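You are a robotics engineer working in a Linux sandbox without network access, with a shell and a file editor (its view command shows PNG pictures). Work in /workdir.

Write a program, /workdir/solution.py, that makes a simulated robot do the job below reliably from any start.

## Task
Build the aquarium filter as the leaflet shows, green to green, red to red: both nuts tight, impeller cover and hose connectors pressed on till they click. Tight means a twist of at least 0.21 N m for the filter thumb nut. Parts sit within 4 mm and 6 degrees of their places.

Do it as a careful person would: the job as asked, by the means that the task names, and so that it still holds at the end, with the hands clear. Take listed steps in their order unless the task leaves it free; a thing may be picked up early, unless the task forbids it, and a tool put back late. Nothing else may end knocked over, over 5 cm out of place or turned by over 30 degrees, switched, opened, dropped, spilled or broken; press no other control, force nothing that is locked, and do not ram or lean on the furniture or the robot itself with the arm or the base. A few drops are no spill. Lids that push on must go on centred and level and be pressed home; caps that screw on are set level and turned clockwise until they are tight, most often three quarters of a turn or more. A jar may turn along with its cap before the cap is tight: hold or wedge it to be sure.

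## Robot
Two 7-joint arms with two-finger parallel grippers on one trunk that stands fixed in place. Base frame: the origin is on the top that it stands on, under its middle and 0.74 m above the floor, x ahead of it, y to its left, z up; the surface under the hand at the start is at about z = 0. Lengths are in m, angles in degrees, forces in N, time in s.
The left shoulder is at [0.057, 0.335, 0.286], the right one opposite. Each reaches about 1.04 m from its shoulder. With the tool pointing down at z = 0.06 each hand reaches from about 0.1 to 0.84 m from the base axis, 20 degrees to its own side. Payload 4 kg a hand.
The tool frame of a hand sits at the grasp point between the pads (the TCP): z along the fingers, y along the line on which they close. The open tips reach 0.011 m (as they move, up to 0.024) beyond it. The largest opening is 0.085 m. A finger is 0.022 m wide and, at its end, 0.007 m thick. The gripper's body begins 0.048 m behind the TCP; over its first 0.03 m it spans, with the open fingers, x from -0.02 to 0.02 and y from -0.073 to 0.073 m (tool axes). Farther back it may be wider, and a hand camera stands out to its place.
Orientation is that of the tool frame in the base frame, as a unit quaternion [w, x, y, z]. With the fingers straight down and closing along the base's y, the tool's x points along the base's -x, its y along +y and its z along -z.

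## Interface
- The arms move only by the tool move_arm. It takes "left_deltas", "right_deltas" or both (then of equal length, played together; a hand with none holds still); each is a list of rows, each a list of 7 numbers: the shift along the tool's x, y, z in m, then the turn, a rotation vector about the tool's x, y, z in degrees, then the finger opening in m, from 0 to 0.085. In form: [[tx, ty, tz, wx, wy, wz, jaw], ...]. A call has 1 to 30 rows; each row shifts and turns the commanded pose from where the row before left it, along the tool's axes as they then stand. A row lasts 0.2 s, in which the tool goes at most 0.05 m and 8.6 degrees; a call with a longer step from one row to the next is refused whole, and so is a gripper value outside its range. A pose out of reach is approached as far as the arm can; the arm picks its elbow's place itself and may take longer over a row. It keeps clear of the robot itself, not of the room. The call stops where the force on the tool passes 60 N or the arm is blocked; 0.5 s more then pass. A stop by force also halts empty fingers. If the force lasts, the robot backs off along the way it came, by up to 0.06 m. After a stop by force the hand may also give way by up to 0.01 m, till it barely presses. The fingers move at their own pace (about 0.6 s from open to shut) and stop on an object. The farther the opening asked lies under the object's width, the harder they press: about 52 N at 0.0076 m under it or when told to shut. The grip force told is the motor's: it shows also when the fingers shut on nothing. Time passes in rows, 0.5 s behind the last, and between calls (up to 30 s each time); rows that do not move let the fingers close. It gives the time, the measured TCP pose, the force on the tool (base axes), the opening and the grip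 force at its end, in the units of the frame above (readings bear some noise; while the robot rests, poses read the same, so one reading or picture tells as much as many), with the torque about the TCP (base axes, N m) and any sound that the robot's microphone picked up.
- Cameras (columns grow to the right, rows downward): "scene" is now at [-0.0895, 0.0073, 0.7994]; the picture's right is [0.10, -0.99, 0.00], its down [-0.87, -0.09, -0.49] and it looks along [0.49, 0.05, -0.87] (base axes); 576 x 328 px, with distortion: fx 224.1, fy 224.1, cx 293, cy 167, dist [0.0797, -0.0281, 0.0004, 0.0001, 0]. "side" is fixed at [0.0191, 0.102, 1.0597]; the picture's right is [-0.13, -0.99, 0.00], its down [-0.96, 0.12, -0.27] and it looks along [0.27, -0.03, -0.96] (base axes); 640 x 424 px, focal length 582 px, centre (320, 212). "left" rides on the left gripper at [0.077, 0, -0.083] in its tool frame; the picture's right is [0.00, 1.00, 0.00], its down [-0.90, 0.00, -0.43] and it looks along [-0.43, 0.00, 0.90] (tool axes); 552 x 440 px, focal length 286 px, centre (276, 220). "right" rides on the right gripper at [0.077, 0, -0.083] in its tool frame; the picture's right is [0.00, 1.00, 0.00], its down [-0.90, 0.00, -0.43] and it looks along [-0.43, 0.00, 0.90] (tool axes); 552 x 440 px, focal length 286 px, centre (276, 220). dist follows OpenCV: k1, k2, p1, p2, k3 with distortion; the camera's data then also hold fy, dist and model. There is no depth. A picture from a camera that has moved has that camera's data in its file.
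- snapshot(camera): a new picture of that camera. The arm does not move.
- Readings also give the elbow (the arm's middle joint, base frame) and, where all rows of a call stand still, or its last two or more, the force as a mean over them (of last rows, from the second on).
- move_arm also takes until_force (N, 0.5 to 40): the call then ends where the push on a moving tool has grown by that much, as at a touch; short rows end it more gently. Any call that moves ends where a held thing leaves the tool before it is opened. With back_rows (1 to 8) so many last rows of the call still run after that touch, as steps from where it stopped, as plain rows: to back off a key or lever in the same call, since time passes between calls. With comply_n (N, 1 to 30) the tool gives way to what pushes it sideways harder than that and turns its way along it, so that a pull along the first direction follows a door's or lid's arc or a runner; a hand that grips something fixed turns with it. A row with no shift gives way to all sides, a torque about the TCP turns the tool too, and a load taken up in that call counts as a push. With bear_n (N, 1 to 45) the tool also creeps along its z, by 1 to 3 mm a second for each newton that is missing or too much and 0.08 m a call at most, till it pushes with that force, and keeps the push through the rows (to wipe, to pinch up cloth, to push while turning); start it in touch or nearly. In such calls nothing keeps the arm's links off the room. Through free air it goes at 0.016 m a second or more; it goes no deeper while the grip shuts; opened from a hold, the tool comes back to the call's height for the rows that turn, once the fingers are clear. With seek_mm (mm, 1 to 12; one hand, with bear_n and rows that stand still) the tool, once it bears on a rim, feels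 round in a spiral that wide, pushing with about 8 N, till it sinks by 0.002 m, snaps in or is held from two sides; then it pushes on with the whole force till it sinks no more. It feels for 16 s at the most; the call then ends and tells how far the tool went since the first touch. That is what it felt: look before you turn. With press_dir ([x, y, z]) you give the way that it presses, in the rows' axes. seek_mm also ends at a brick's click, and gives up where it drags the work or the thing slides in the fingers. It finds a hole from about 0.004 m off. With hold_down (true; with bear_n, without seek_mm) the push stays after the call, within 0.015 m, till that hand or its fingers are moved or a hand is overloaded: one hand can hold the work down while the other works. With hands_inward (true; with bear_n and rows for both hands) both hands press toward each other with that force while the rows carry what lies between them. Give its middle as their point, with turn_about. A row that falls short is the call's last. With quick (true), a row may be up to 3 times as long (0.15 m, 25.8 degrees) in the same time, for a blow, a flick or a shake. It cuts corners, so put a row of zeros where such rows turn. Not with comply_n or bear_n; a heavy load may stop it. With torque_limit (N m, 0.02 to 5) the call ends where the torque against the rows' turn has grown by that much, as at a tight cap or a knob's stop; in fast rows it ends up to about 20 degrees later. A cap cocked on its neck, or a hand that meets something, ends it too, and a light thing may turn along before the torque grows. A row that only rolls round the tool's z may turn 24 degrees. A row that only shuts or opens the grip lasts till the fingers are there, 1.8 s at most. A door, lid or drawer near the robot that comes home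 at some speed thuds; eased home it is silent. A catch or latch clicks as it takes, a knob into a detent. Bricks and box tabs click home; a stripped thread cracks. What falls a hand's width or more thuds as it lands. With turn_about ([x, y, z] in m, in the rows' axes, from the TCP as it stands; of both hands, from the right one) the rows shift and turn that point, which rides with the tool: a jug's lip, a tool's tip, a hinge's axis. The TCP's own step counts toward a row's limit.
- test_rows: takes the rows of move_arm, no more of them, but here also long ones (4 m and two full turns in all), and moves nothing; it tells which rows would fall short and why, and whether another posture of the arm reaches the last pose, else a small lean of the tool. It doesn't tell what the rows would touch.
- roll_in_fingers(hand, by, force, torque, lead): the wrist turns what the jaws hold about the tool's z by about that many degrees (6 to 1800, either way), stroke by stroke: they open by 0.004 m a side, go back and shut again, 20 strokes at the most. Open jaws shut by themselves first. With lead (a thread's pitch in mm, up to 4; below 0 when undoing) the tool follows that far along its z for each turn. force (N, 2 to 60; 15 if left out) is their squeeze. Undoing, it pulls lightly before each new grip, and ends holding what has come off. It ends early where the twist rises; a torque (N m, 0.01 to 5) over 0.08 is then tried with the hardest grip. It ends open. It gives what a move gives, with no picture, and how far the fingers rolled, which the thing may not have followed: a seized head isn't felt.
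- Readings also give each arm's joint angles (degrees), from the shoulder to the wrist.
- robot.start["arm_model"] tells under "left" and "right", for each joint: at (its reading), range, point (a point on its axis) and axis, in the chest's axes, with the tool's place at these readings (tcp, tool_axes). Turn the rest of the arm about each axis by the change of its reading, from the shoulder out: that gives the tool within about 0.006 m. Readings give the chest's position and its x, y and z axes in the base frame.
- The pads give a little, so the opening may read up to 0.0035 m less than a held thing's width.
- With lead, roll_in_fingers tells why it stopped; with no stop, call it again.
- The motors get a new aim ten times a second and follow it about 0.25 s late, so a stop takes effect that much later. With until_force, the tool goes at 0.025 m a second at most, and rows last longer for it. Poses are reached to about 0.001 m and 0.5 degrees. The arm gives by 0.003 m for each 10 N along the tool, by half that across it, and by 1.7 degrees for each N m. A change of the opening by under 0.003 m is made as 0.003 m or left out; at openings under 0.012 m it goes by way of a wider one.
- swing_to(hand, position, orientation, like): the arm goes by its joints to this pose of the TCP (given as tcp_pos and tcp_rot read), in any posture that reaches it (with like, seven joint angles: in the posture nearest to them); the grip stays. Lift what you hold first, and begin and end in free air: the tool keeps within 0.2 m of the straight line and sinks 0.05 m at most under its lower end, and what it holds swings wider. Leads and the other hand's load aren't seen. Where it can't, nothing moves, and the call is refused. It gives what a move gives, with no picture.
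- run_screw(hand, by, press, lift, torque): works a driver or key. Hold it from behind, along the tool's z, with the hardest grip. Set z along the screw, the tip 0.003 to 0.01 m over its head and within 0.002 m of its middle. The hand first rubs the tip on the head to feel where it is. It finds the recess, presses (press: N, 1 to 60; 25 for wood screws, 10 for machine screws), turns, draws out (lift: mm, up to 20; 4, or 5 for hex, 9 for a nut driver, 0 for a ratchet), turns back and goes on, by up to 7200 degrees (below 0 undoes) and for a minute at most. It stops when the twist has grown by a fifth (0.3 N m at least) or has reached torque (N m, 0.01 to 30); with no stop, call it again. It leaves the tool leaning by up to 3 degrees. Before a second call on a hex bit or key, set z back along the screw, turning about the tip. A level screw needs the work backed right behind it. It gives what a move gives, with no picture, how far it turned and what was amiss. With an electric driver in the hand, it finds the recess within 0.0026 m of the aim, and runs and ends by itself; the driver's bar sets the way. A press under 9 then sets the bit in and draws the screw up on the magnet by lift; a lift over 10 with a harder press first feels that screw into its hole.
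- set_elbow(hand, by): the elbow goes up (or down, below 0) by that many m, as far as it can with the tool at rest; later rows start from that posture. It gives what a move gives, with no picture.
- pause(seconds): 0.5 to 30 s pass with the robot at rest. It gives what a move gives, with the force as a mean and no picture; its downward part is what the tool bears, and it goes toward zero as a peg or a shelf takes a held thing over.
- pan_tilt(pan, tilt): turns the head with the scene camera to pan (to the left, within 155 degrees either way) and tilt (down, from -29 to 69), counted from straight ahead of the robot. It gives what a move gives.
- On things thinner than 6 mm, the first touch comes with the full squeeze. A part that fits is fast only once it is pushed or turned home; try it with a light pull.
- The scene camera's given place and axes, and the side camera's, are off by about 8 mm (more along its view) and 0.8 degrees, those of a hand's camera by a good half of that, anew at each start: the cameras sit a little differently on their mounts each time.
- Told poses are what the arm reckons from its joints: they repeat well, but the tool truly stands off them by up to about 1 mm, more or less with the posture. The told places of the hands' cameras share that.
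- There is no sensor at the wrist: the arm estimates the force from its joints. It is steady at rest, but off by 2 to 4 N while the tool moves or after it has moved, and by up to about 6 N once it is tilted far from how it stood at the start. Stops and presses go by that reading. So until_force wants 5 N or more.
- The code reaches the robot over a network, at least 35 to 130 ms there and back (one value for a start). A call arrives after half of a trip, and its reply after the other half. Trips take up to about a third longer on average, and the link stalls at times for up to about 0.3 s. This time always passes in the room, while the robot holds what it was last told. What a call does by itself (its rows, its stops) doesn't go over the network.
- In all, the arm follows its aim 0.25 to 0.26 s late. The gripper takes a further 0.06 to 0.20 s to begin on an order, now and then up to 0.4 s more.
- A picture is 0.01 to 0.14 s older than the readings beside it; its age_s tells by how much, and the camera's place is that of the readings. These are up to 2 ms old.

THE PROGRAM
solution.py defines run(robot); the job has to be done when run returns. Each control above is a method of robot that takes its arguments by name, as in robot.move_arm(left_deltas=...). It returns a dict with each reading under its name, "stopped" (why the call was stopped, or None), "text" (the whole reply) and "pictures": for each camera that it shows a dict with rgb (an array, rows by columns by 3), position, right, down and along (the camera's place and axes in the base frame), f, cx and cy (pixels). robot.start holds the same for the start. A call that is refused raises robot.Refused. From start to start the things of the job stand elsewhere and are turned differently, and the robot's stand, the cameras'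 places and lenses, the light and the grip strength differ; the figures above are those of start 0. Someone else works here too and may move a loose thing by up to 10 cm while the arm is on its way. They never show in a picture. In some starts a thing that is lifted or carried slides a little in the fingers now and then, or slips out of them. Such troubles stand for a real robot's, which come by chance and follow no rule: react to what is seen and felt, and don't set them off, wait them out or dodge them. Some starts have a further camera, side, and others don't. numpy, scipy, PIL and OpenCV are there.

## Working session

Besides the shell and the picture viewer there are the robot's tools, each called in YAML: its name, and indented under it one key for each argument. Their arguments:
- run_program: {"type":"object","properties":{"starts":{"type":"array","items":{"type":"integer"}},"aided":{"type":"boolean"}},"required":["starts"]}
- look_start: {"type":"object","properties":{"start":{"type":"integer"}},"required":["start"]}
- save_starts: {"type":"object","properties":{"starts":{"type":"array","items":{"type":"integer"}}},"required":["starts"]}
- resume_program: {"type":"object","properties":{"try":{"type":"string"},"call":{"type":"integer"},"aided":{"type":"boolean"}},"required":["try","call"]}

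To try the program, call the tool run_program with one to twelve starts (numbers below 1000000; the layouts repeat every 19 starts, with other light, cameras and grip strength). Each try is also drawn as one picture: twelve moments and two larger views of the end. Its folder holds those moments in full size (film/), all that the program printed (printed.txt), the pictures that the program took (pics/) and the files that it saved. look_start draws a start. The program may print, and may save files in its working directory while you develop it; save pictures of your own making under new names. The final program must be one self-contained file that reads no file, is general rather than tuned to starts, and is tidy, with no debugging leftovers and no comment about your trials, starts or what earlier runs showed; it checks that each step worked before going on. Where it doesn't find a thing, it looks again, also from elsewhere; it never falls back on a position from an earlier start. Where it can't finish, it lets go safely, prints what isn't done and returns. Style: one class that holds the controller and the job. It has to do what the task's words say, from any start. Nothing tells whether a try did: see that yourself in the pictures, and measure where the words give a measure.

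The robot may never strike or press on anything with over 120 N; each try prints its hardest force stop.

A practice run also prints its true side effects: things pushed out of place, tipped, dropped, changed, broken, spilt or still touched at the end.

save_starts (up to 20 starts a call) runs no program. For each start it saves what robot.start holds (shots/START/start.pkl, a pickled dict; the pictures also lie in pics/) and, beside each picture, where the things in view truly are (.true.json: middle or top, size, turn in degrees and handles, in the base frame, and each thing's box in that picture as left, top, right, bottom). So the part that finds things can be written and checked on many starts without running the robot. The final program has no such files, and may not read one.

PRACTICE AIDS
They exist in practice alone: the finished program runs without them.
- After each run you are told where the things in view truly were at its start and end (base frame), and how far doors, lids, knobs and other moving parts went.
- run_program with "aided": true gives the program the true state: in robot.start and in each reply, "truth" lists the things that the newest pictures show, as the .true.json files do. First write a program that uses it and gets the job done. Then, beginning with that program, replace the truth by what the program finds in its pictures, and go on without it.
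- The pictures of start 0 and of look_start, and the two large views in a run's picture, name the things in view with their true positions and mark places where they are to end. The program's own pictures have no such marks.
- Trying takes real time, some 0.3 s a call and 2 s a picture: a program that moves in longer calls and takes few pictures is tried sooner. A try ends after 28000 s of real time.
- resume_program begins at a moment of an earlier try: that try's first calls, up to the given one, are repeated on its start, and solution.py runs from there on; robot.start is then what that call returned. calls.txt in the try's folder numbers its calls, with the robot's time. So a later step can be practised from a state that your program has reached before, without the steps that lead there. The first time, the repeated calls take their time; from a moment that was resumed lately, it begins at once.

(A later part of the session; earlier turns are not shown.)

```bash
cd /workdir && cat src/a_*.py src/b_*.py
```

```text
"""Builds the aquarium filter in the leaflet's order.

The hand cameras find the parts by colour and outline. Each part is taken by sight, measured in the fingers, lined up
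over its seat and put in by touch; its click, its twist or a last look tells that it is home.
"""
import functools
import itertools
import math
from types import SimpleNamespace as Record

import cv2
import numpy as np
from scipy import ndimage
from scipy.linalg import block_diag
from scipy.optimize import least_squares
from scipy.spatial.distance import cdist
from scipy.spatial.transform import Rotation

MM = 0.001
X, Y, Z = np.eye(3)


# ---------------------------------------------------------------- poses

def turn(axis, degrees):
    """Pose that turns about an axis through the origin."""
    return pose(rotation=cv2.Rodrigues(np.asarray(axis, float) * math.radians(degrees))[0])


def pose(x=0.0, y=0.0, z=0.0, rotation=None):
    result = np.eye(4)
    result[:3, 3] = x, y, z
    if rotation is not None:
        result[:3, :3] = rotation
    return result


def inverse(frame):
    return pose(*(-frame[:3, 3] @ frame[:3, :3]), frame[:3, :3].T)


def carry(frame, points):
    return np.asarray(points) @ frame[:3, :3].T + frame[:3, 3]


def nudge(twist):
    """Pose for a small shift (m) and rotation vector (rad)."""
    return pose(*twist[:3], cv2.Rodrigues(np.array(twist[3:], float))[0])


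def twist_of(frame):
    return np.r_[frame[:3, 3], Rotation.from_matrix(frame[:3, :3]).as_rotvec()]


def adjoint(frame):
    """Matrix that rewrites a twist given in the frame into the axes that the frame is given in."""
    result = np.kron(np.eye(2), frame[:3, :3])
    result[:3, 3:] = np.cross(frame[:3, 3], frame[:3, :3].T).T
    return result


def gap_between(first, second):
    """Distance (m) and angle (degrees) between two poses."""
    twist = twist_of(inverse(first) @ second)
    return np.linalg.norm(twist[:3]), math.degrees(np.linalg.norm(twist[3:]))


def rows_between(start, goal, count, jaw):
    """Rows that lead the tool straight from one pose to another."""
    twist = twist_of(inverse(start) @ goal)
    return [[*(twist[:3] @ nudge(twist * k / count)[:3, :3] / count).tolist(), *np.degrees(twist[3:] / count).tolist(), jaw]
            for k in range(count)]


def heading(vector):
    return math.degrees(math.atan2(vector[1], vector[0]))


def angle(first, second):
    return math.degrees(math.atan2(np.linalg.norm(np.cross(first, second)), np.dot(first, second)))


# ---------------------------------------------------------------- shapes (sizes in mm)

def span(size):
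    return np.array((-size, size) if np.isscalar(size) else size, float) * MM


def block(x, y, z, frame=np.eye(4), drawn=True):
    """Box; each extent is a range or a half size. Only drawn solids lend their edges to a fit."""
    ends = np.array([span(x), span(y), span(z)])
    return Record(frame=frame @ pose(*ends.mean(1)), half=np.diff(ends)[:, 0] / 2, radii=None, drawn=drawn)


def drum(z, radius, x=0, y=0, drawn=True):
    """Upright cylinder, or cone if two radii are given."""
    radii, ends = np.broadcast_to(np.array(radius, float) * MM, 2), span(z)
    half = np.array([radii.mean(), radii.mean(), (ends[1] - ends[0]) / 2])
    return Record(frame=pose(x * MM, y * MM, ends.mean()), half=half, radii=radii, drawn=drawn)


def ring(z, radius, x=0, y=0):
    """Circle on a level face: the rim of a hole or of a painted disc."""
    return drum((z, z), radius, x, y)


def corners(solid):
    return carry(solid.frame, solid.half * list(itertools.product((-1, 1), repeat=3)))


def outline(solid, step):
    """Points on a solid's edges, each with the normals of the two faces that meet there."""
    rows = []
    if solid.radii is None:
        for along, first, second in ((0, 1, 2), (1, 2, 0), (2, 0, 1)):
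            count = max(1, round(2 * solid.half[along] / step))
            places = np.outer((np.arange(count) + 0.5) * 2 / count - 1, np.eye(3)[along])
            for a, b in itertools.product((-1, 1), repeat=2):
                one, other = a * np.eye(3)[first], b * np.eye(3)[second]
                rows += [((place + one + other) * solid.half, one, other) for place in places]
    else:
        for side, radius in list(zip((-1, 1), solid.radii))[0 if solid.half[2] else 1:]:
            for phi in np.linspace(0, 2 * np.pi, max(12, round(2 * np.pi * radius / step)), endpoint=False):
                out = np.array([math.cos(phi), math.sin(phi), 0])
                rows.append((out * radius + side * solid.half[2] * Z, out, side * Z))
    rows = np.array(rows) @ solid.frame[:3, :3].T
    rows[:, 0] += solid.frame[:3, 3]
    return rows


def shape(*solids, step=2.0):
    """Union of solids with the sampled edges that show on it."""
    bodies = [solid for solid in solids if solid.half[2] > 0]
    made = Record(solids=solids, step=step * MM,
                  frames=np.array([inverse(solid.frame) for solid in bodies]),
                  halves=np.array([solid.half for solid in bodies]),
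                  round=np.array([solid.radii is not None for solid in bodies]))
    edges = [np.zeros((0, 3, 3))]
    for solid in solids:
        if solid.drawn:
            rows = outline(solid, made.step)
            if solid.half[2]:
                filled = sum(distance(made, rows[:, 0] + 0.3 * MM * (a * rows[:, 1] + b * rows[:, 2])) < 0
                             for a, b in ((1, 1), (1, -1), (-1, 1)))
                rows = rows[filled % 2 == 0]
            edges.append(rows)
    made.edges = np.concatenate(edges)
    made.corners = np.concatenate([corners(solid) for solid in bodies])
    return made


def lines(*ends, step=1.5):
    """Shape that consists of bare edges, each given by its two ends."""
    made, edges = shape(block(0.1, 0.1, 0.1), step=step), []
    for start, end in np.array(ends) * MM:
        length = np.linalg.norm(end - start)
        frame = Rotation.align_vectors([(end - start) / length], [Z])[0].as_matrix()
        edges += [(point, frame[:, 0], frame[:, 1]) for point in np.linspace(start, end, round(length / made.step))]
    made.edges = np.array(edges)
    return made


def skin(form, step=6 * MM):
    """Points all over a shape's surface."""
    low, high = form.corners.min(0), form.corners.max(0)
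    axes = [np.linspace(a, b, 2 + int((b - a) / step)) for a, b in zip(low, high)]
    points = np.stack(np.meshgrid(*axes), -1).reshape(-1, 3)
    return np.r_[points[np.abs(distance(form, points) + step / 2) < step * 0.51], form.edges[:, 0]]


def facets(form, rng, count):
    """So many points spread evenly over a shape's surface, and its normals there."""
    points = rng.uniform(form.corners.min(0) - MM, form.corners.max(0) + MM, (200 * count, 3))
    points = points[np.abs(distance(form, points)) < 0.7 * MM]
    chosen, gaps = [], np.full(len(points), np.inf)
    for _ in range(count):
        chosen.append(points[gaps.argmax()])
        gaps = np.minimum(gaps, np.linalg.norm(points - chosen[-1], axis=1))
    normals = np.transpose([distance(form, chosen + MM * axis) - distance(form, chosen - MM * axis) for axis in (X, Y, Z)])
    return np.array(chosen), normals / (np.linalg.norm(normals, axis=1, keepdims=True) + 1e-9)


def in_solids(form, points):
    """Points in the frame of each solid of a shape."""
    return points @ form.frames[:, :3, :3].transpose(0, 2, 1) + form.frames[:, None, :3, 3]


def distance(form, points):
    """Signed distance of points from a shape."""
    local = np.abs(in_solids(form, points))
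    local[form.round, :, 0] = np.hypot(local[form.round, :, 0], local[form.round, :, 1])
    local[form.round, :, 1] = -1
    beyond = local - form.halves[:, None]
    return (np.linalg.norm(np.maximum(beyond, 0), axis=2) + np.minimum(beyond.max(2), 0)).min(0)


def hidden(form, points, eye, swell):
    """Which points the shape, swollen by so much, hides from the eye."""
    start = in_solids(form, points)
    way = in_solids(form, eye[None]) - start + 1e-12
    half = np.maximum(form.halves + swell, 1e-6)[:, None]
    one, other = (-half - start) / way, (half - start) / way
    enter, leave = np.minimum(one, other), np.maximum(one, other)
    flat, drift = start[form.round, :, :2], way[form.round, :, :2]
    a, b = (drift ** 2).sum(2), (flat * drift).sum(2)
    root = np.sqrt(np.maximum(b ** 2 - a * ((flat ** 2).sum(2) - half[form.round, :, 0] ** 2), 0))
    enter[form.round, :, 0], leave[form.round, :, 0] = (-b - root) / a, (-b + root) / a
    return (np.maximum(enter.max(2), 0) < np.minimum(leave.min(2), 1)).any(0)


def edges_from(form, eye):
    """Edge points and their face normals that show from the eye, the sides of round solids included."""
    edges = [form.edges]
    for solid in form.solids:
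        if solid.drawn and solid.radii is not None and solid.half[2] > form.step / 2:
            local = eye - solid.frame[:3, 3]
            spread = math.acos(min(1.0, solid.half[0] / (math.hypot(*local[:2]) + 1e-9)))
            count = max(1, round(2 * solid.half[2] / form.step))
            share = (np.arange(count)[:, None] + 0.5) / count
            for phi in math.atan2(local[1], local[0]) + np.array([-spread, spread]):
                out = np.array([math.cos(phi), math.sin(phi), 0])
                low, high = (out * solid.radii[:, None] + np.outer((-1, 1), Z) * solid.half[2])
                points = solid.frame[:3, 3] + low + share * (high - low)
                normals = np.broadcast_to([out, np.cross(Z, out)], (count, 2, 3))
                edges.append(np.concatenate([points[:, None], normals], 1))
    edges = np.concatenate(edges)
    return edges[~hidden(form, edges[:, 0], eye, -0.25 * MM)]


EDGE_CONTRAST = 8.0
VIEW_SLACK = 0.5
ELBOW_SWINGS = np.tile(np.arange(-60, 61, 10), 2)
LEVEL = np.eye(4)
DOWN = pose(rotation=np.diag([-1.0, 1.0, -1.0]))
HANDS = ('left', 'right')
OTHER = {'left': 'right', 'right': 'left'}
PARKING = {'left': pose(0.15, 0.72, 0.42) @ turn(Z, -105) @ DOWN, 'right': pose(0.15, -0.72, 0.42) @ turn(Z, 105) @ DOWN}
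OPEN = 0.085
BITE = 0.008
MOUNT = pose(0.077, 0, -0.083) @ turn(Y, -25.48) @ turn(Z, 90)
MOUNT_DOUBT = np.diag([0.003, 0.003, 0.007, *np.radians([0.4] * 3)])
ARM_RADIUS, SHOULDER_RADIUS = 0.058, 0.07
TRAVEL_HEIGHT = 0.2
SURVEY_HEIGHT = 0.42
SURVEY = [(0.25, 0.65, 180), (0.35, 0.7, -90), (0.3, 0.45, 0), (0.3, 0.38, 180), (0.55, 0.45, 180), (0.55, 0.12, 180),
          (0.25, 0.12, 180), (0.35, 0, 90), (0.25, 0.12, 0)]
GIVE, BOWING = 0.0003, 20
FLOOR, RIM = 0.006, 0.07
SNAP_ON = ('cover', 'red connector', 'green connector')
PITCH = 2
THREAD = 2150
TIGHT = 0.3
AWKWARD = 12
TRIES = 9
KNOWN, WOOD, DARK, PALE, RED, ORANGE, YELLOW, GREEN, TEAL, BLUE = 2 ** np.arange(10)
WOOD_COLOUR = np.array([205, 160, 95], np.float32)
CELL = 0.004
MAP_CORNER, MAP_SIZE = np.array([-0.16, -0.96]), (240, 480)


def fingertip(gap):
    """How far the fingertips reach beyond the TCP at an opening."""
    return math.sqrt(0.0575 ** 2 - (gap / 2 - 0.0057) ** 2) - 0.033


CASE = shape(block((-119, -100), 45, (0, 70)), block((100, 119), 45, (0, 70)),
             block(100, (-45, -41), (0, 70)), block(100, (41, 45), (0, 70)), block(100, 41, (0, 6), drawn=False),
             block((41, 100), 41, (6, 60)), drum((60, 68), 19.5, 71), ring(68, 16.5, 71),
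             drum((70, 120), 3, -110), drum((70, 120), 3, 110),
             *[block((x - 1.5, x + 1.5), y, (6, 68)) for x in (-56.4, -48.2, -2.7, 5.5) for y in ((-41, -37.3), (37.3, 41))],
             step=3)
LID = shape(block(119, 45, (0, 36)), block(21.5, 6, (36, 55.5)),
            *[solid for x in (-58, 58) for solid in (drum((36, 47.5), 7.1, x), ring(36.7, 17.4, x), ring(47.5, 4.4, x))],
            ring(36, 4.1, -110), ring(36, 4.1, 110), step=3)
FOAM = shape(block(18.9, 38.9, (0.3, 89.3)), step=3)
CARBON = shape(block(15.2, 39.3, (0, 90)), step=3)
GRID = shape(block(2, 40, (0, 90)), step=3)
STAND = shape(block(65, 48, (0, 5)), drum((5, 22), 10.4, 45), ring(22, 8, 45),
              *[block((x - 1.5, x + 1.5), 35, (5, 26), drawn=False) for x in (-54.5, -45.5, -9.5, -0.5)], step=3)
COVER = shape(drum((0, 20.5), 22), drum((20.5, 33), 8), ring(33, 5.3), ring(0, 19.8))
NUT = shape(drum((0, 4), 8), drum((4, 17), 13.75), ring(0, 3.5), ring(17, 3.5), step=1.5)
IMPELLER = shape(drum((0, 28), 7), drum((28, 30), 14.5), drum((30, 43), 4.9),
                 *[block(14.3, 1, (30, 43), turn(Z, a)) for a in (0, 60, 120)], step=1.5)
CONNECTOR = shape(drum((0, 22), 11.8), drum((22, 24.5), (11.8, 9), drawn=False), ring(0, 7.7),
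                  drum((24.5, 42.5), 7.6, drawn=False), drum((42, 48), (7.6, 6.3), drawn=False),
                  drum((29, 42), 7.6), ring(48, 6.3), ring(48, 4.7), step=1.5)


PADS = lines(*[((x0, side * y0, z0), (x1, side * y1, z1)) for side in (-1, 1) for x0, y0, z0, x1, y1, z1 in (
    (-11, 43.05, -25, -11, 43.05, 4), (-5, 43.05, 10.9, 5, 43.05, 10.9), (11, 44.3, -25, 11, 44.3, 5),
    (11, 49.55, -25, 11, 49.55, -5), (11, 45, -26.9, 11, 49, -26.9))])


@functools.lru_cache
def gripper(gap, whole=False):
    """The fingers and their linkage at an opening; whole, also the camera and the wrist."""
    tip, side = fingertip(gap) / MM, gap / 2 / MM
    boxes = [(11, (side, side + 7), (tip - 38, tip)), (8, (side + 7, side + 11), (tip - 40, tip - 9)),
             (19, (side + 2, side + 17), (tip - 60, tip - 39)), (14, (side, side + 30), (tip - 60, tip - 46))]
    solids = [block(x, sorted(way * np.array(y)), z, drawn=False) for x, y, z in boxes for way in (-1, 1)]
    solids += [block(20, 73 - share * (42.5 - side), (-100, tip - depth), drawn=False)
               for depth, share in ((58, 0.68), (70, 0.48), (82, 0.3))]
    solids += [block(32, 42, (-140, -64), drawn=False)]
    if whole:
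        solids += [block((30, 97), 18, (-108, -66), drawn=False), block((30, 84), 47, (-168, -125), drawn=False),
                   block(40, 42, (-140, -76), drawn=False), drum((-350, -120), 49, drawn=False)]
    return shape(*solids)
```

```bash
cd /workdir && cat src/c_*.py src/e_*.py
```

```text
# ---------------------------------------------------------------- fitting shapes to pictures

def project(view, points):
    local = carry(inverse(view.frame), points)
    depth = np.maximum(local[..., 2:], 1e-4)
    return local[..., :2] / depth * view.focal + view.centre


def sample(image, pixels, outside=0.0):
    """Bilinear values of an image at an array of (column, row) places."""
    flat = pixels.reshape(-1, pixels.shape[-2], 2).astype(np.float32)
    values = cv2.remap(image, flat, None, cv2.INTER_LINEAR, borderValue=(outside,) * 3)
    return values.reshape(pixels.shape[:-1] + image.shape[2:])


def visible(view, points):
    """Which points lie inside the picture with nothing known in front of them."""
    pixels, eye, middle = project(view, points), view.frame[:3, 3], points.mean(0)
    shown = ((pixels > 4) & (pixels < 2 * view.centre - 4)).all(1)
    sight = np.linspace(eye, middle, 30)
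    for form, frame in view.hiders:
        back = inverse(frame)
        near = carry(back, sight)
        off = np.maximum(form.corners.min(0) - near, near - form.corners.max(0)).max(1).min()
        if shown.any() and off < np.ptp(points, axis=0).max():
            shown[shown] = ~hidden(form, carry(back, points[shown]), carry(back, eye), 0.5 * MM)
    return shown


def probe(form, frame, view, reach):
    """Looks across each visible edge of a posed shape for edges in the picture.

    Gives how far (pixels) each edge point moves across its edge for a twist of the shape in its own
    frame, and for each half pixel up to the reach the weight and exact offset of a picture edge.
    A crease between two faces in view often shows no contrast, so it has half the share of an outline.
    """
    to_camera = inverse(view.frame) @ frame
    edges = edges_from(form, inverse(to_camera)[:3, 3])
    edges = edges[visible(view, carry(frame, edges[:, 0]))]
    if not len(edges):
        return None
    pixels, local = project(view, carry(frame, edges[:, 0])), carry(to_camera, edges[:, 0])
    lens = np.concatenate([np.broadcast_to(np.eye(2), (len(local), 2, 2)), -local[:, :2, None] / local[:, 2:, None]], 2)
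    lens = lens * view.focal / local[:, 2:, None] @ to_camera[:3, :3]
    along = (lens @ np.cross(edges[:, 1], edges[:, 2])[..., None])[..., 0]
    length = np.linalg.norm(along, axis=1, keepdims=True) + 1e-9
    along /= length
    across = along[:, ::-1] * (1, -1)
    shift = np.einsum('ni,nij->nj', across, lens)
    crease = np.einsum('nij,nj->ni', edges[:, 1:] @ to_camera[:3, :3].T, local).max(1) < -0.03 * local[:, 2]
    offsets = np.arange(-reach - 1, reach + 1.1, 0.5)
    line = pixels[:, None] + offsets[:, None] * across[:, None]
    profile = sum(sample(view.image, line + step * along[:, None]) for step in (-1, 0, 1)) / 3
    slope = np.linalg.norm(profile[:, 2:] - profile[:, :-2], axis=2)
    before, here, after = slope[:, :-2], slope[:, 1:-1], slope[:, 2:]
    peak = (here > before) & (here >= after)
    exact = offsets[2:-2] + np.where(peak, 0.25 * (before - after) / np.minimum(before + after - 2 * here, -1e-6), 0)
    return Record(moves=np.c_[shift, np.cross(edges[:, 0], shift)], across=across, offset=exact, pixels=pixels,
                  weight=peak * here ** 2 / (here ** 2 + EDGE_CONTRAST ** 2),
                  share=np.minimum(1, length[:, 0] * form.step / 3) * np.where(crease, 0.5, 1))


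def search(probed, moves, reach):
    """Step, in units of its own spread, that lays the most edge points on picture edges."""
    rng = np.random.default_rng(0)
    pick = rng.permutation(len(moves))[:500]
    moves, share, weight = np.float32(moves[pick]), probed.share[pick], np.float32(probed.weight[pick])

    def rate(steps, blur):
        bell = np.exp(-0.5 * (np.arange(-8, 9) / 2 / blur) ** 2, dtype=np.float32)
        padded = np.pad(weight, ((0, 0), (8, 8)))
        field = np.max([value * padded[:, k:k + weight.shape[1]] for k, value in enumerate(bell)], 0)
        field[:, [0, -1]] = field.mean()
        bins = np.clip(2 * (np.float32(steps) @ moves.T + reach) + 0.5, 0, field.shape[1] - 1).astype(np.int32)
        return field[np.arange(len(moves)), bins] @ share / share.sum() - 0.004 * (steps ** 2).sum(-1)

    steps, seeds = 1.2 * rng.normal(size=(2500, moves.shape[1])), []
    steps = steps[np.argsort(-rate(steps, 1.8))]
    while len(seeds) < 12 and len(steps):
        seeds.append(steps[0])
        steps = steps[np.linalg.norm((steps - steps[0]) * np.std(moves, 0), axis=1) > 1.5]
    best = np.array(seeds)
    for blur, size in ((1.4, 0.35), (1.0, 0.17), (0.7, 0.08)):
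        trials = best[:, None] + size * rng.normal(size=(len(best), 80, moves.shape[1]))
        trials[:, 0] = best
        scores = rate(trials, blur)
        best = trials[np.arange(len(best)), scores.argmax(1)]
    return best[scores.max(1).argmax()]


def settle(moves, probed, so_far, widths):
    """Least squares step to the nearest picture edges, and how well each edge point then agrees."""
    step, so_far = np.zeros(moves.shape[1]), np.pad(so_far, (0, moves.shape[1] - len(so_far)))
    for width in widths:
        near = probed.weight * np.exp(-0.5 * ((probed.offset - (moves @ step)[:, None]) / width) ** 2)
        total = near.sum(1)
        weight = probed.share * total / (total + 0.15)
        aim = (near * probed.offset).sum(1) / (total + 1e-9)
        step = np.linalg.solve((moves.T * weight) @ moves + np.eye(len(step)), moves.T @ (weight * aim) - so_far)
    return step, near.max(1)


def merge(probes):
    return Record(**{key: np.concatenate([getattr(one, key) for one in probes])
                     for key in ('moves', 'offset', 'weight', 'share')})


def fit(form, frame, views, freedom, reach=12):
    """Moves a shape onto its edges in the views, which may each be a little off the others.

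    The rows of freedom are the twists, in the shape's frame, that it may make, each as large as it is unsure.
    Gives the pose, the share of the edges that agree, and how many edge points were in view.
    """
    so_far = np.zeros(len(freedom))
    for widths in (None, (1.5, 1.2, 1.0), (1.0, 0.8, 0.7, 0.7)):
        placed = frame @ nudge(so_far @ freedom)
        probes = list(filter(None, (probe(form, placed, view, 4 if widths else reach) for view in views)))
        if not probes:
            return Record(frame=frame, score=0.0, count=0)
        probed = merge(probes)
        moves = probed.moves @ freedom.T
        if widths:
            slack = VIEW_SLACK * (len(probes) > 1) * block_diag(*[one.across for one in probes])
            step, agree = settle(np.c_[moves, slack], probed, so_far, widths)
        else:
            step = search(probed, moves, reach)
        so_far = so_far + step[:len(so_far)]
    count = probed.share.sum()
    return Record(frame=frame @ nudge(so_far @ freedom), score=agree @ probed.share / count, count=count)


def loose(frame, shift, spin, lift=0.0, tip=0.0):
    """Freedom of a thing on a level top: shift and lift in m, spin and tip in degrees."""
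    sizes = np.array([shift, shift, lift, *np.radians([tip, tip, spin])])
    return (np.kron(np.eye(2), frame[:3, :3]) * sizes[:, None])[sizes > 0]


def shared_features(views):
    """For each feature that two views show, their told poses and their rays to it. What rides with the camera is left out."""
    found, shared = [], []
    for view in views:
        points, looks = cv2.SIFT_create().detectAndCompute(np.uint8(view.image), None)
        if len(points) > 1:
            found.append((view.told, np.c_[cv2.KeyPoint_convert(points) - view.centre - 0.25, [view.focal] * len(points)], looks))
    for (told, rays, looks), (other_told, other_rays, other_looks) in itertools.combinations(found, 2):
        for best, second in cv2.BFMatcher().knnMatch(looks, other_looks, 2):
            ray, other_ray = rays[best.queryIdx], other_rays[best.trainIdx]
            if best.distance < 0.75 * second.distance and angle(ray, other_ray) > 1:
                shared.append(((told, other_told), (ray, other_ray)))
    return shared


def trued(mount, told, views):
    """Turns a camera's mount about the TCP till the rays of its views to the same features meet."""
    shared = shared_features(views)
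    if len(shared) < 100:
        return mount
    frames, rays = map(np.array, zip(*shared))

    def turned(degrees):
        return nudge(np.r_[0, 0, 0, np.radians(degrees)]) @ mount

    def misses(degrees):
        eyes = frames @ inverse(told) @ turned(degrees)
        sights = np.einsum('nkij,nkj->nki', eyes[..., :3, :3], rays)
        normals = np.cross(np.diff(eyes[..., :3, 3], axis=1), sights)
        return np.r_[(normals[:, 0] * sights[:, 1]).sum(1) / np.linalg.norm(normals, axis=(1, 2)), degrees]

    return turned(least_squares(misses, np.zeros(3), loss='cauchy', f_scale=0.7).x)


# ---------------------------------------------------------------- arm kinematics

def spins(axis, degrees):
    """Rotation matrices about one axis for an array of angles."""
    cross = np.cross(np.eye(3), axis)
    radians = np.radians(degrees)[..., None, None]
    return np.eye(3) + np.sin(radians) * cross + (1 - np.cos(radians)) * (cross @ cross)


def arm_chain(model, chest):
    """The told arm model, stretched out to zero joint angles."""
    back, axes, points = np.eye(4), [], []
    for axis, point, reading in zip(model['axis'], model['point'], model['at']):
        axes.append(back[:3, :3] @ axis / np.linalg.norm(axis))
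        points.append(carry(back, np.add(point, chest)))
        back = pose(*points[-1]) @ turn(axes[-1], -reading) @ pose(*-points[-1]) @ back
    tool = back @ pose(*np.add(model['tcp'], chest), np.transpose(model['tool_axes']))
    return Record(axes=np.array(axes), points=np.array(points), tool=tool, limits=np.array(model['range']))


def forward(chain, joints):
    """Tool poses and the places of the joints for an array of joint angles."""
    rotation = np.eye(3)
    places = [np.broadcast_to(chain.points[0], joints.shape[:-1] + (3,))]
    for k, link in enumerate(np.diff(np.r_[chain.points, [chain.tool[:3, 3]]], axis=0)):
        rotation = rotation @ spins(chain.axes[k], joints[..., k])
        places.append(places[-1] + rotation @ link)
    tools = np.zeros(joints.shape[:-1] + (4, 4))
    tools[..., :3, :3], tools[..., :3, 3], tools[..., 3, 3] = rotation @ chain.tool[:3, :3], places[-1], 1
    return tools, np.stack(places[:-1], -2)


def postures(chain, tools):
    """Joint angles for each tool pose, each swing of the elbow and both bends of the shoulder.

    Also gives how many degrees each posture keeps from the joints' limits (below zero: out of reach).
    """
    tools = np.asarray(tools)[:, None]
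    shoulder = np.r_[chain.points[0, :2], chain.points[1, 2]]
    upper, lower, hand = np.diff(np.r_[chain.points[1::2, 2], chain.tool[2, 3]])
    swing, bend = np.radians(ELBOW_SWINGS)[:, None], np.repeat((1, -1), len(ELBOW_SWINGS) // 2)
    aim = tools[..., :3, 3] + 0 * swing
    for _ in range(3):
        line = aim - hand * tools[..., :3, 2] - shoulder
        reach = np.linalg.norm(line, axis=-1, keepdims=True)
        unit = line / reach
        side = np.cross(unit, Z)
        side /= np.linalg.norm(side, axis=-1, keepdims=True) + 1e-9
        lean = np.clip((upper ** 2 + reach ** 2 - lower ** 2) / (2 * upper * reach), -1, 1)
        elbow = lean * unit + np.sqrt(1 - lean ** 2) * (np.cos(swing) * np.cross(side, unit) + np.sin(swing) * side)
        rotation, joints = np.eye(3), []
        for k, way, sign in ((0, elbow, bend), (2, line - upper * elbow, 1), (4, tools[..., :3, 2], 1)):
            way = (way[..., None, :] @ rotation)[..., 0, :]
            fall = np.cross(chain.axes[k + 1], Z)
            joints.append(np.degrees(np.arctan2(sign * (way @ np.cross(chain.axes[k], fall)), sign * (way @ fall))))
            joints.append(sign * np.degrees(np.arctan2(np.hypot(way[..., 0], way[..., 1]), way[..., 2])))
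            rotation = rotation @ spins(chain.axes[k], joints[-2]) @ spins(chain.axes[k + 1], joints[-1])
        way = (tools[..., None, :3, 0] @ rotation)[..., 0, :]
        joints.append(np.degrees(np.arctan2(way @ np.cross(chain.axes[6], chain.tool[:3, 0]), way @ chain.tool[:3, 0])))
        joints = np.stack(joints, -1)
        miss = tools[..., :3, 3] - forward(chain, joints)[0][..., :3, 3]
        aim = aim + miss
    room = np.minimum(joints - chain.limits[:, 0], chain.limits[:, 1] - joints)
    room[..., 3] = np.minimum(room[..., 3], joints[..., 3] - 20)
    return joints, np.where(np.linalg.norm(miss, axis=-1) < 0.01, room.min(-1), -1)
```

```bash
cd /workdir && cat src/d_*.py
```

```text
# ---------------------------------------------------------------- finding things by their colours

def table_balance(images):
    """Gains that bring the table, which fills most of the pictures, to its usual colour."""
    pixels = np.concatenate([image[::4, ::4].reshape(-1, 3) for image in images])
    hue, strength, value = cv2.cvtColor(pixels[None] / 255, cv2.COLOR_RGB2HSV)[0].T
    return WOOD_COLOUR / np.median(pixels[(abs(hue - 35) < 12) & (abs(strength - 0.55) < 0.25) & (value > 0.25)], 0)


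def colours_in(image):
    """The class of each pixel of a balanced picture."""
    hue, strength, value = cv2.split(cv2.cvtColor(cv2.GaussianBlur(image, (0, 0), 0.6) / 255, cv2.COLOR_RGB2HSV))
    table = np.quantile(np.r_[hue[(abs(hue - 36) < 12) & (strength > 0.35) & (value > 0.3)], [35] * 500], 0.3)
    vivid = strength + 0.42 * value
    rules = ((DARK, value < 0.2),
             (BLUE, (abs(hue - 212) < 17) & (strength > 0.55) & (strength * value > 0.22)),
             (GREEN, (abs(hue - 122) < 30) & (strength > 0.4)),
             (TEAL, (abs(hue - 168) < 20) & (strength > 0.2)),
             (RED, (abs(hue - 188) > 175) & (strength > 0.4)),
             (ORANGE, (strength > 0.5) & (hue < np.where(vivid > 1.1, 33, 26))),
             (YELLOW, (hue > table + 5) & (hue < 65) & (vivid > 0.93)),
             (WOOD, (abs(hue - 40) < 20) & (strength > np.maximum(0.3, 0.8 - value / 2))),
             (DARK, value < 0.37))
    return np.select([rule for _, rule in rules], [colour for colour, _ in rules], PALE).astype(np.uint16)


def silhouette(view, form, frame):
    """Which pixels a posed shape covers."""
    mask = np.zeros(view.image.shape[:2], np.uint8)
    for solid in form.solids:
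        points = carry(frame, outline(solid, 0.01)[:, 0] if solid.radii is not None else corners(solid))
        if (carry(inverse(view.frame), points)[:, 2] > 0.005).all():
            cv2.fillConvexPoly(mask, cv2.convexHull(np.rint(project(view, points)).astype(np.int32)), 1)
    return mask


def grown(mask, pixels):
    return cv2.dilate(mask.astype(np.uint8), np.ones((2 * pixels + 1,) * 2, np.uint8)) > 0


def level_map(view, values, height):
    """What a picture shows of a level plane, on the grid of the table's map; zero where it shows nothing."""
    plane = np.array([[CELL, 0, MAP_CORNER[0]], [0, CELL, MAP_CORNER[1]], [0, 0, height], [0, 0, 1]])
    lens = np.array([[view.focal, 0, view.centre[0]], [0, view.focal, view.centre[1]], [0, 0, 1]])
    homography = lens @ (inverse(view.frame) @ plane)[:3]
    ahead = np.add.outer(np.arange(MAP_SIZE[1]) * homography[2, 1], np.arange(MAP_SIZE[0]) * homography[2, 0])
    flags = cv2.INTER_NEAREST | cv2.WARP_INVERSE_MAP
    return cv2.warpPerspective(values, homography, MAP_SIZE, flags=flags) * (ahead + homography[2, 2] > 0)


def count_views(views, colours, height):
    """For each cell of a level plane, how many views show one of the colours there, and how many show it at all."""
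    shown = np.array([level_map(view, view.wiped, height) for view in views])
    return ((shown & colours) > 0).sum(0), (shown > KNOWN).sum(0)


def shaded(colours):
    """Pale things look dark in a shadow."""
    return colours | DARK if colours & PALE else colours


def guesses(sort, rest, views):
    """Poses at which cuts through a resting part lie on its colours while the space round them does not."""
    reach, cuts = round(sort.size / CELL) + 4, []
    for mark in sort.marks:
        points = carry(rest, mark.skin)
        for height in np.quantile(points[:, 2], (0.15, 0.85)):
            cut = np.zeros((2 * reach + 1,) * 2, np.float32)
            near = np.rint(16 * (points[np.abs(points[:, 2] - height) < 0.006, :2] / CELL + reach))
            cv2.fillConvexPoly(cut, cv2.convexHull(near.astype(np.int32)), 1, shift=4)
            around = grown(cut, 3) & ~grown(cut, 1)
            hits, seen = count_views(views, shaded(mark.colours), height)
            cuts.append((np.float32(hits / (seen + 0.5)), np.float32(cut / cut.sum() - 0.7 * around / around.sum())))
    yaws = range(0, 360, 10 if reach < 20 else 6)
    turns = [cv2.getRotationMatrix2D((reach, reach), -yaw, 1) for yaw in yaws]
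    scores = np.array([sum(cv2.filter2D(votes, -1, cv2.warpAffine(cut, turned, cut.shape)) for votes, cut in cuts)
                       for turned in turns]) / len(cuts)
    best = scores.max(0)
    peaks = np.argwhere((best == cv2.dilate(best, np.ones((7, 7)))) & (best > 0.2))
    for row, column in sorted(peaks, key=lambda peak: -best[tuple(peak)])[:6]:
        place = pose(*MAP_CORNER + CELL * np.array([column, row])) @ turn(Z, yaws[scores[:, row, column].argmax()])
        yield best[row, column], place @ rest
        if len(sort.twins) == 1 or sort.round and abs(rest[2, 2]) < 0.9:
            yield best[row, column], place @ turn(Z, 180) @ rest


def colours_at(view, points):
    """The colours that a view shows at points; zero where they are out of sight."""
    pixels = project(view, points)[None].astype(np.float32)
    return cv2.remap(view.colours, pixels, None, cv2.INTER_NEAREST)[0] * visible(view, points)


def views_on(sort, frame, views):
    """The views that show a posed part best, and the largest share of it that any of them shows."""
    points = carry(frame, sort.skin[::1 + len(sort.skin) // 40])
    shares = np.array([(colours_at(view, points) > 0).mean() for view in views])
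    worth = shares / [np.linalg.norm(view.frame[:3, 3] - frame[:3, 3]) for view in views]
    return [views[k] for k in np.argsort(-worth)[:5] if worth[k] >= 0.3 * worth.max()], shares.max()


def fill(sort, frame, views):
    """Share of a posed part and of its marks that the views show in the right colours."""
    shares = []
    for mark in sort.marks:
        inner = carry(frame, 0.8 * mark.skin[::1 + len(mark.skin) // 150] + 0.2 * mark.skin.mean(0))
        shown = np.concatenate([colours_at(view, inner) for view in views])
        shares.append((((shown & shaded(mark.colours)) > 0).sum() + 3) / ((shown > 0).sum() + 4))
    return np.mean(shares)


def surroundings(view, form, frame):
    """Which pixels lie just outside a posed shape."""
    mask = silhouette(view, form, frame)
    return grown(mask, 6) & ~grown(mask, 2)


def lightness(sort, frame, views):
    """How bright a posed part looks against what lies round it."""
    inner, outer = ([view.image[(region(view, sort.form, frame) > 0) & (view.colours > 0), 1] for view in views]
                    for region in (silhouette, surroundings))
    return np.median(np.concatenate([[1], *inner])) / (np.median(np.concatenate([[0], *outer])) + 1)


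def match(sort, frame, views, freedom, reach=12):
    """Fits a part near a pose on the views that show it best, and tells whether it is there."""
    views = views_on(sort, frame, views)[0]
    found = fit(sort.form, frame, views, freedom, reach)
    found.fill = fill(sort, found.frame, views)
    found.there = found.score > 0.42 and found.fill > (0.25 if found.score > 0.68 and found.count > 50 else 0.5)
    found.there = found.there and (sort.colours != PALE or lightness(sort, found.frame, views) > 0.7)
    found.worth = found.score + found.fill / 2
    return found


def play(sort, frame, shift, lift=0.0):
    """Freedom of a part to shift, to turn by as much as moves its outline that far, and to lean unless it stands flat.

    Of the round parts only the impeller shows how it is turned about its axis.
    """
    spin = 0 if sort.round and abs(frame[2, 2]) > 0.9 else math.degrees(shift / sort.size)
    freedom = loose(frame, shift, spin, lift, 0.05 if frame[2, 2] > 0.9 and frame[2, 3] < 0.003 else 1.5)
    return np.r_[freedom, [[0, 0, 0, 0, 0, min(0.3, shift / 0.008)]]] if sort.form is IMPELLER else freedom


def adrift(sort, shift):
    """Freedom of a part to shift, and to turn about its middle by as much as moves its outline a little farther."""
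    return np.diag([shift] * 3 + [1.3 * shift / sort.size] * 3) @ adjoint(pose(*sort.middle)).T


def propped(sort, frame, things, view):
    """Whether a posed part lies close by one of the things, and sinks neither into the table nor into a known part."""
    core = carry(frame, (sort.skin + sort.middle) / 2)
    sunk = max((distance(form, carry(inverse(place), core)) < 0).mean() for form, place in view.hiders)
    return (sunk < 0.15 and carry(frame, sort.skin)[:, 2].min() > -0.004
            and (distance(sort.form, carry(inverse(frame), things[:, :3])) - things[:, 3]).min() < 0.015)


def best_of(matches):
    return max((found for found in matches if found.there), key=lambda found: found.worth, default=None)


def halo(sort, frame, views):
    """Share of the space round a posed part that the views show in the part's colours."""
    around = np.concatenate([view.wiped[surroundings(view, sort.form, frame)] for view in views])
    return ((around & sort.colours) > 0).sum() / ((around > 0).sum() + 1)


def signs(view, colours, clutter):
    """How much each pixel speaks for a thing of these colours: most where it has one that nothing known accounts for."""
    shown, behind = view.colours & shaded(colours), np.zeros(view.colours.shape, bool)
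    pixels = np.rint(project(view, clutter[:, :3])).astype(int)[:, ::-1]
    behind[tuple(pixels[((pixels >= 0) & (pixels < behind.shape)).all(1)].T)] = True
    usual = view.usual | grown(behind, 6) * np.uint16(PALE | DARK)
    strange = cv2.morphologyEx(np.uint8((shown & ~usual) > 0), cv2.MORPH_CLOSE, np.ones((5, 5))) > 0
    rules = [strange, (shown & colours) > 0, (shown > 0) | (view.colours == 0), view.wiped == KNOWN]
    return cv2.GaussianBlur(np.float32(np.select(rules, [1, 0.15, 0, -0.3], -1)), (0, 0), 1)


def lumps(sort, views, area):
    """Places over an area of the map at which the views agree on a lump of a part's colours and size."""
    heights, size, levels = np.arange(0.006, 0.17, 2 * CELL), sort.size / CELL, []
    for height in heights:
        shown = np.array([level_map(view, np.mean(view.signs, 0), height) for view in views])
        votes = np.maximum(shown.sum(0) / ((shown != 0).sum(0) + 2), 0) ** 2
        levels.append(cv2.GaussianBlur(votes * area, (0, 0), size / 3) - cv2.blur(votes, (round(3 * size) | 1,) * 2))
    best = np.max(levels, 0)
    peaks = np.argwhere((best == cv2.dilate(best, np.ones((9, 9)))) & (best > 0.001))
    return [np.r_[MAP_CORNER + CELL * np.array([column, row]), heights[np.argmax([level[row, column] for level in levels])]]
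            for row, column in sorted(peaks, key=lambda peak: -best[tuple(peak)])]


def tumbles(sort, views, place, tops, rest):
    """Poses near a place and on the map's tops at which a part's outline holds the most signs of it; the best first.

    The part is tilted as in the rest, or in any way if none is given.
    """
    rng = np.random.default_rng(0)
    marks = [facets(mark.form, rng, 40 if k else 200) for k, mark in enumerate(sort.marks)]

    def rate(turns, places):
        surfaces = [(points - sort.middle) @ turns + places[:, None] for points, _ in marks]
        over = surfaces[0][..., 2] - tops[map_cells(surfaces[0])]
        score = -(over < -0.003).mean(1) / 2 - 5 * np.maximum(over.min(1), 0)
        score = score - 0.03 * ((places - place) ** 2).sum(1) / sort.size ** 2
        for view in views:
            sight = turns @ (view.frame[:3, 3] - place) / np.linalg.norm(view.frame[:3, 3] - place)
            for shown, surface, (_, normals) in zip(view.signs, surfaces, marks):
                score += (sample(shown, project(view, surface)) * np.abs(sight @ normals.T)).sum(1) / (200 * len(views))
        return score

    tilt, axes, kept = (LEVEL, np.ones(3), 40) if rest is None else (rest, Z, 6)
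    turns = tilt[:3, :3].T @ Rotation.from_rotvec(axes * rng.uniform(-3.2, 3.2, (75 * kept, 3))).as_matrix()
    places = place + 0.25 * sort.size * rng.normal(size=(len(turns), 3))
    best = np.argsort(-rate(turns, places))[:kept]
    for spread in np.geomspace(0.3, 0.04, 14):
        parents = np.repeat(best, 20)
        steps = spread * rng.normal(size=(len(parents), 6))
        steps[::20] = 0
        turns = turns[parents] @ Rotation.from_rotvec(axes * steps[:, :3]).as_matrix()
        places = places[parents] + 0.4 * sort.size * steps[:, 3:]
        scores = rate(turns, places)
        best = scores.reshape(kept, 20).argmax(1) + 20 * np.arange(kept)
    return [pose(*places[k], turns[k].T) @ pose(*-sort.middle) for k in sorted(best, key=lambda k: -scores[k])]


def alike(sort, first, second, shift=0.008):
    """Whether a part looks much the same at two poses."""
    turned = (angle(first[:3, 2], second[:3, 2]) / 2 if sort.round
              else min(gap_between(first, second @ twin)[1] for twin in sort.twins))
    return turned < 10 and np.linalg.norm(carry(first, sort.middle) - carry(second, sort.middle)) < shift


def odd_guesses(sort, views, things):
    """The likeliest poses of a part that leans on one of the things or lies on top of it, fitted to the edges in view."""
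    for view in views:
        view.signs = [signs(view, mark.colours, things[things[:, 3] > 0]) for mark in sort.marks]
    tops, chosen = cv2.erode(relief(things, 2 * CELL), np.ones((5, 5))), []
    for place, count in zip(lumps(sort, views, relief(things, sort.size) > 0), (8, 4, 3)):
        best = views_on(sort, pose(*place - sort.middle), views)[0]
        for rest in [*sort.rests, None]:
            enough = len(chosen) + (count if rest is None else 1)
            for frame in tumbles(sort, best, place, tops, rest):
                if len(chosen) < enough and not any(alike(sort, frame, other) for other in chosen):
                    chosen.append(frame)
    return [match(sort, frame, views, adrift(sort, 0.004)).frame for frame in chosen]


def hunt(sort, views, likely, free, things=None, seat=None):
    """Looks for a part on the free cells of the table: at the likely poses, and all over in any way that it can lie there.

    Given the things on the table, it also looks on and against them, and given the part's seat, in that.
    """
    def rated(found, doubt=0.0):
        best, share = views_on(sort, found.frame, views)
        found.halo = halo(sort, found.frame, best)
        found.worth -= found.halo / 2 + 4 / (found.count + 1) + doubt
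        found.there &= share > 0.15 and found.worth > 0.86 and (not doubt or found.score > 0.52 and found.count > 90)
        found.there &= not any(form is sort.form and alike(sort, found.frame, known, 0.015) for form, known in views[0].hiders)
        return found

    def lying(frame):
        found = rated(match(sort, frame, views, play(sort, frame, 0.004), 8))
        found.there &= free[map_cells(carry(found.frame, sort.middle))]
        return found

    usual = list(map(lying, likely))
    if things is None and any(found.there and found.score > 0.55 for found in usual):
        return best_of(usual)
    ranked = sorted(((2 * score + fill(sort, frame, views_on(sort, frame, views)[0]), frame)
                     for rest in sort.rests for score, frame in guesses(sort, rest, views)), key=lambda guess: -guess[0])
    others = [lying(match(sort, frame, views, play(sort, frame, 0.007)).frame) for _, frame in ranked[:12]]
    if things is not None:
        odd = (match(sort, frame, views, adrift(sort, 0.002), 8) for frame in odd_guesses(sort, views, things))
        others += [rated(found, 0.06) for found in odd if propped(sort, found.frame, things, views[0])]
    if seat is not None:
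        others += [rated(found, 0.03) for found in seat_fits(sort, seat, views)]
    return best_of(usual + [found for found in others if found.halo < 0.45])


def blank_out(view, balls):
    """Marks what the balls cover in a view as not shown."""
    local = carry(inverse(view.frame), balls[:, :3])
    for pixel, place, radius in zip(project(view, balls[:, :3]), local, balls[:, 3]):
        if place[2] > 0.12:
            size = view.focal * radius * np.linalg.norm(place) / place[2] ** 2
            cv2.circle(view.colours, np.rint(pixel).astype(int).tolist(), round(size), 0, -1)


def wipe(views, sort, frame):
    """Marks a part as known in the views, so that it is not found again, and notes the colours that it accounts for."""
    for view in views:
        mask = grown(silhouette(view, sort.form, frame), 2) & (view.colours > 0)
        colours, counts = np.unique(view.colours[mask] & sort.colours, return_counts=True)
        view.wiped[mask] = KNOWN
        view.usual[mask] |= colours[counts > 0.2 * mask.sum()].sum().astype(np.uint16)
        view.hiders.append((sort.form, frame))


def leftovers(views):
    """Balls on the surface of all else that stands on the table ahead of the robot and shows in the views."""
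    heights, solid = np.arange(0.008, 0.3, 2 * CELL), []
    support = np.broadcast_to(MAP_CORNER[0] + CELL * np.arange(MAP_SIZE[0]) > 0, MAP_SIZE[::-1])
    for level, height in enumerate(heights):
        wood, seen = count_views(views, WOOD | YELLOW, height)
        free = wood + (height > 0.04) * count_views(views, KNOWN, height)[0]
        filled = (seen - wood >= 2) & (free <= 0.25 * (seen - wood))
        solid.append(support & (cv2.morphologyEx(np.uint8(filled), cv2.MORPH_OPEN, np.ones((3, 3))) > 0))
        support = grown(solid[-1], level % 2)
    solid = np.array(solid)[:, ::2, ::2]
    level, row, column = np.nonzero(solid & ~ndimage.binary_erosion(solid, border_value=1))
    return np.c_[MAP_CORNER + 2 * CELL * np.c_[column, row], heights[level], np.full(len(level), CELL)]


def hull_map(places):
    """Which cells of the table's map lie within the hull of the places."""
    cells = np.transpose(map_cells(np.asarray(places))[::-1]).astype(np.int32)
    return cv2.fillConvexPoly(np.zeros(MAP_SIZE[::-1], np.uint8), cv2.convexHull(cells), 1) > 0


def table_map(views, feet):
    """The cells of the table: among what stands on it, and where the views agree on the grain (on the floor they do not)."""
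    grains = []
    for view in views:
        shown = np.float32(level_map(view, view.wiped, 0) == WOOD)
        shade = shown * level_map(view, cv2.GaussianBlur(view.image[..., 1], (0, 0), 1.5), 0)
        grains.append(shown * np.sign(shade * cv2.blur(shown, (7, 7)) - cv2.blur(shade, (7, 7))))
    count = np.abs(grains).sum(0)
    agreed = cv2.blur(np.sum(grains, 0) ** 2 - count - 0.4 * count * (count - 1), (15, 15)) > 0.4
    cells = np.argwhere(cv2.morphologyEx(np.uint8(agreed), cv2.MORPH_OPEN, np.ones((11, 11))))
    return hull_map(np.r_[MAP_CORNER + CELL * cells[:, ::-1], np.array(feet)[:, :2]])


def table_spots(views, feet, table):
    """Places well inside the table's edge: among its things, or where the views show bare wood."""
    wood, seen = count_views(views, WOOD, 0)
    bare = cv2.blur(np.float32(wood > 0.5 * seen + 0.5), (31, 31)) > 0.9
    places = np.array(list(itertools.product(np.arange(0.1, 0.6, 0.03), np.arange(-0.8, 0.8, 0.03))))
    return places[((hull_map(feet) | bare) & ~grown(~table, 16))[map_cells(places)]]
```

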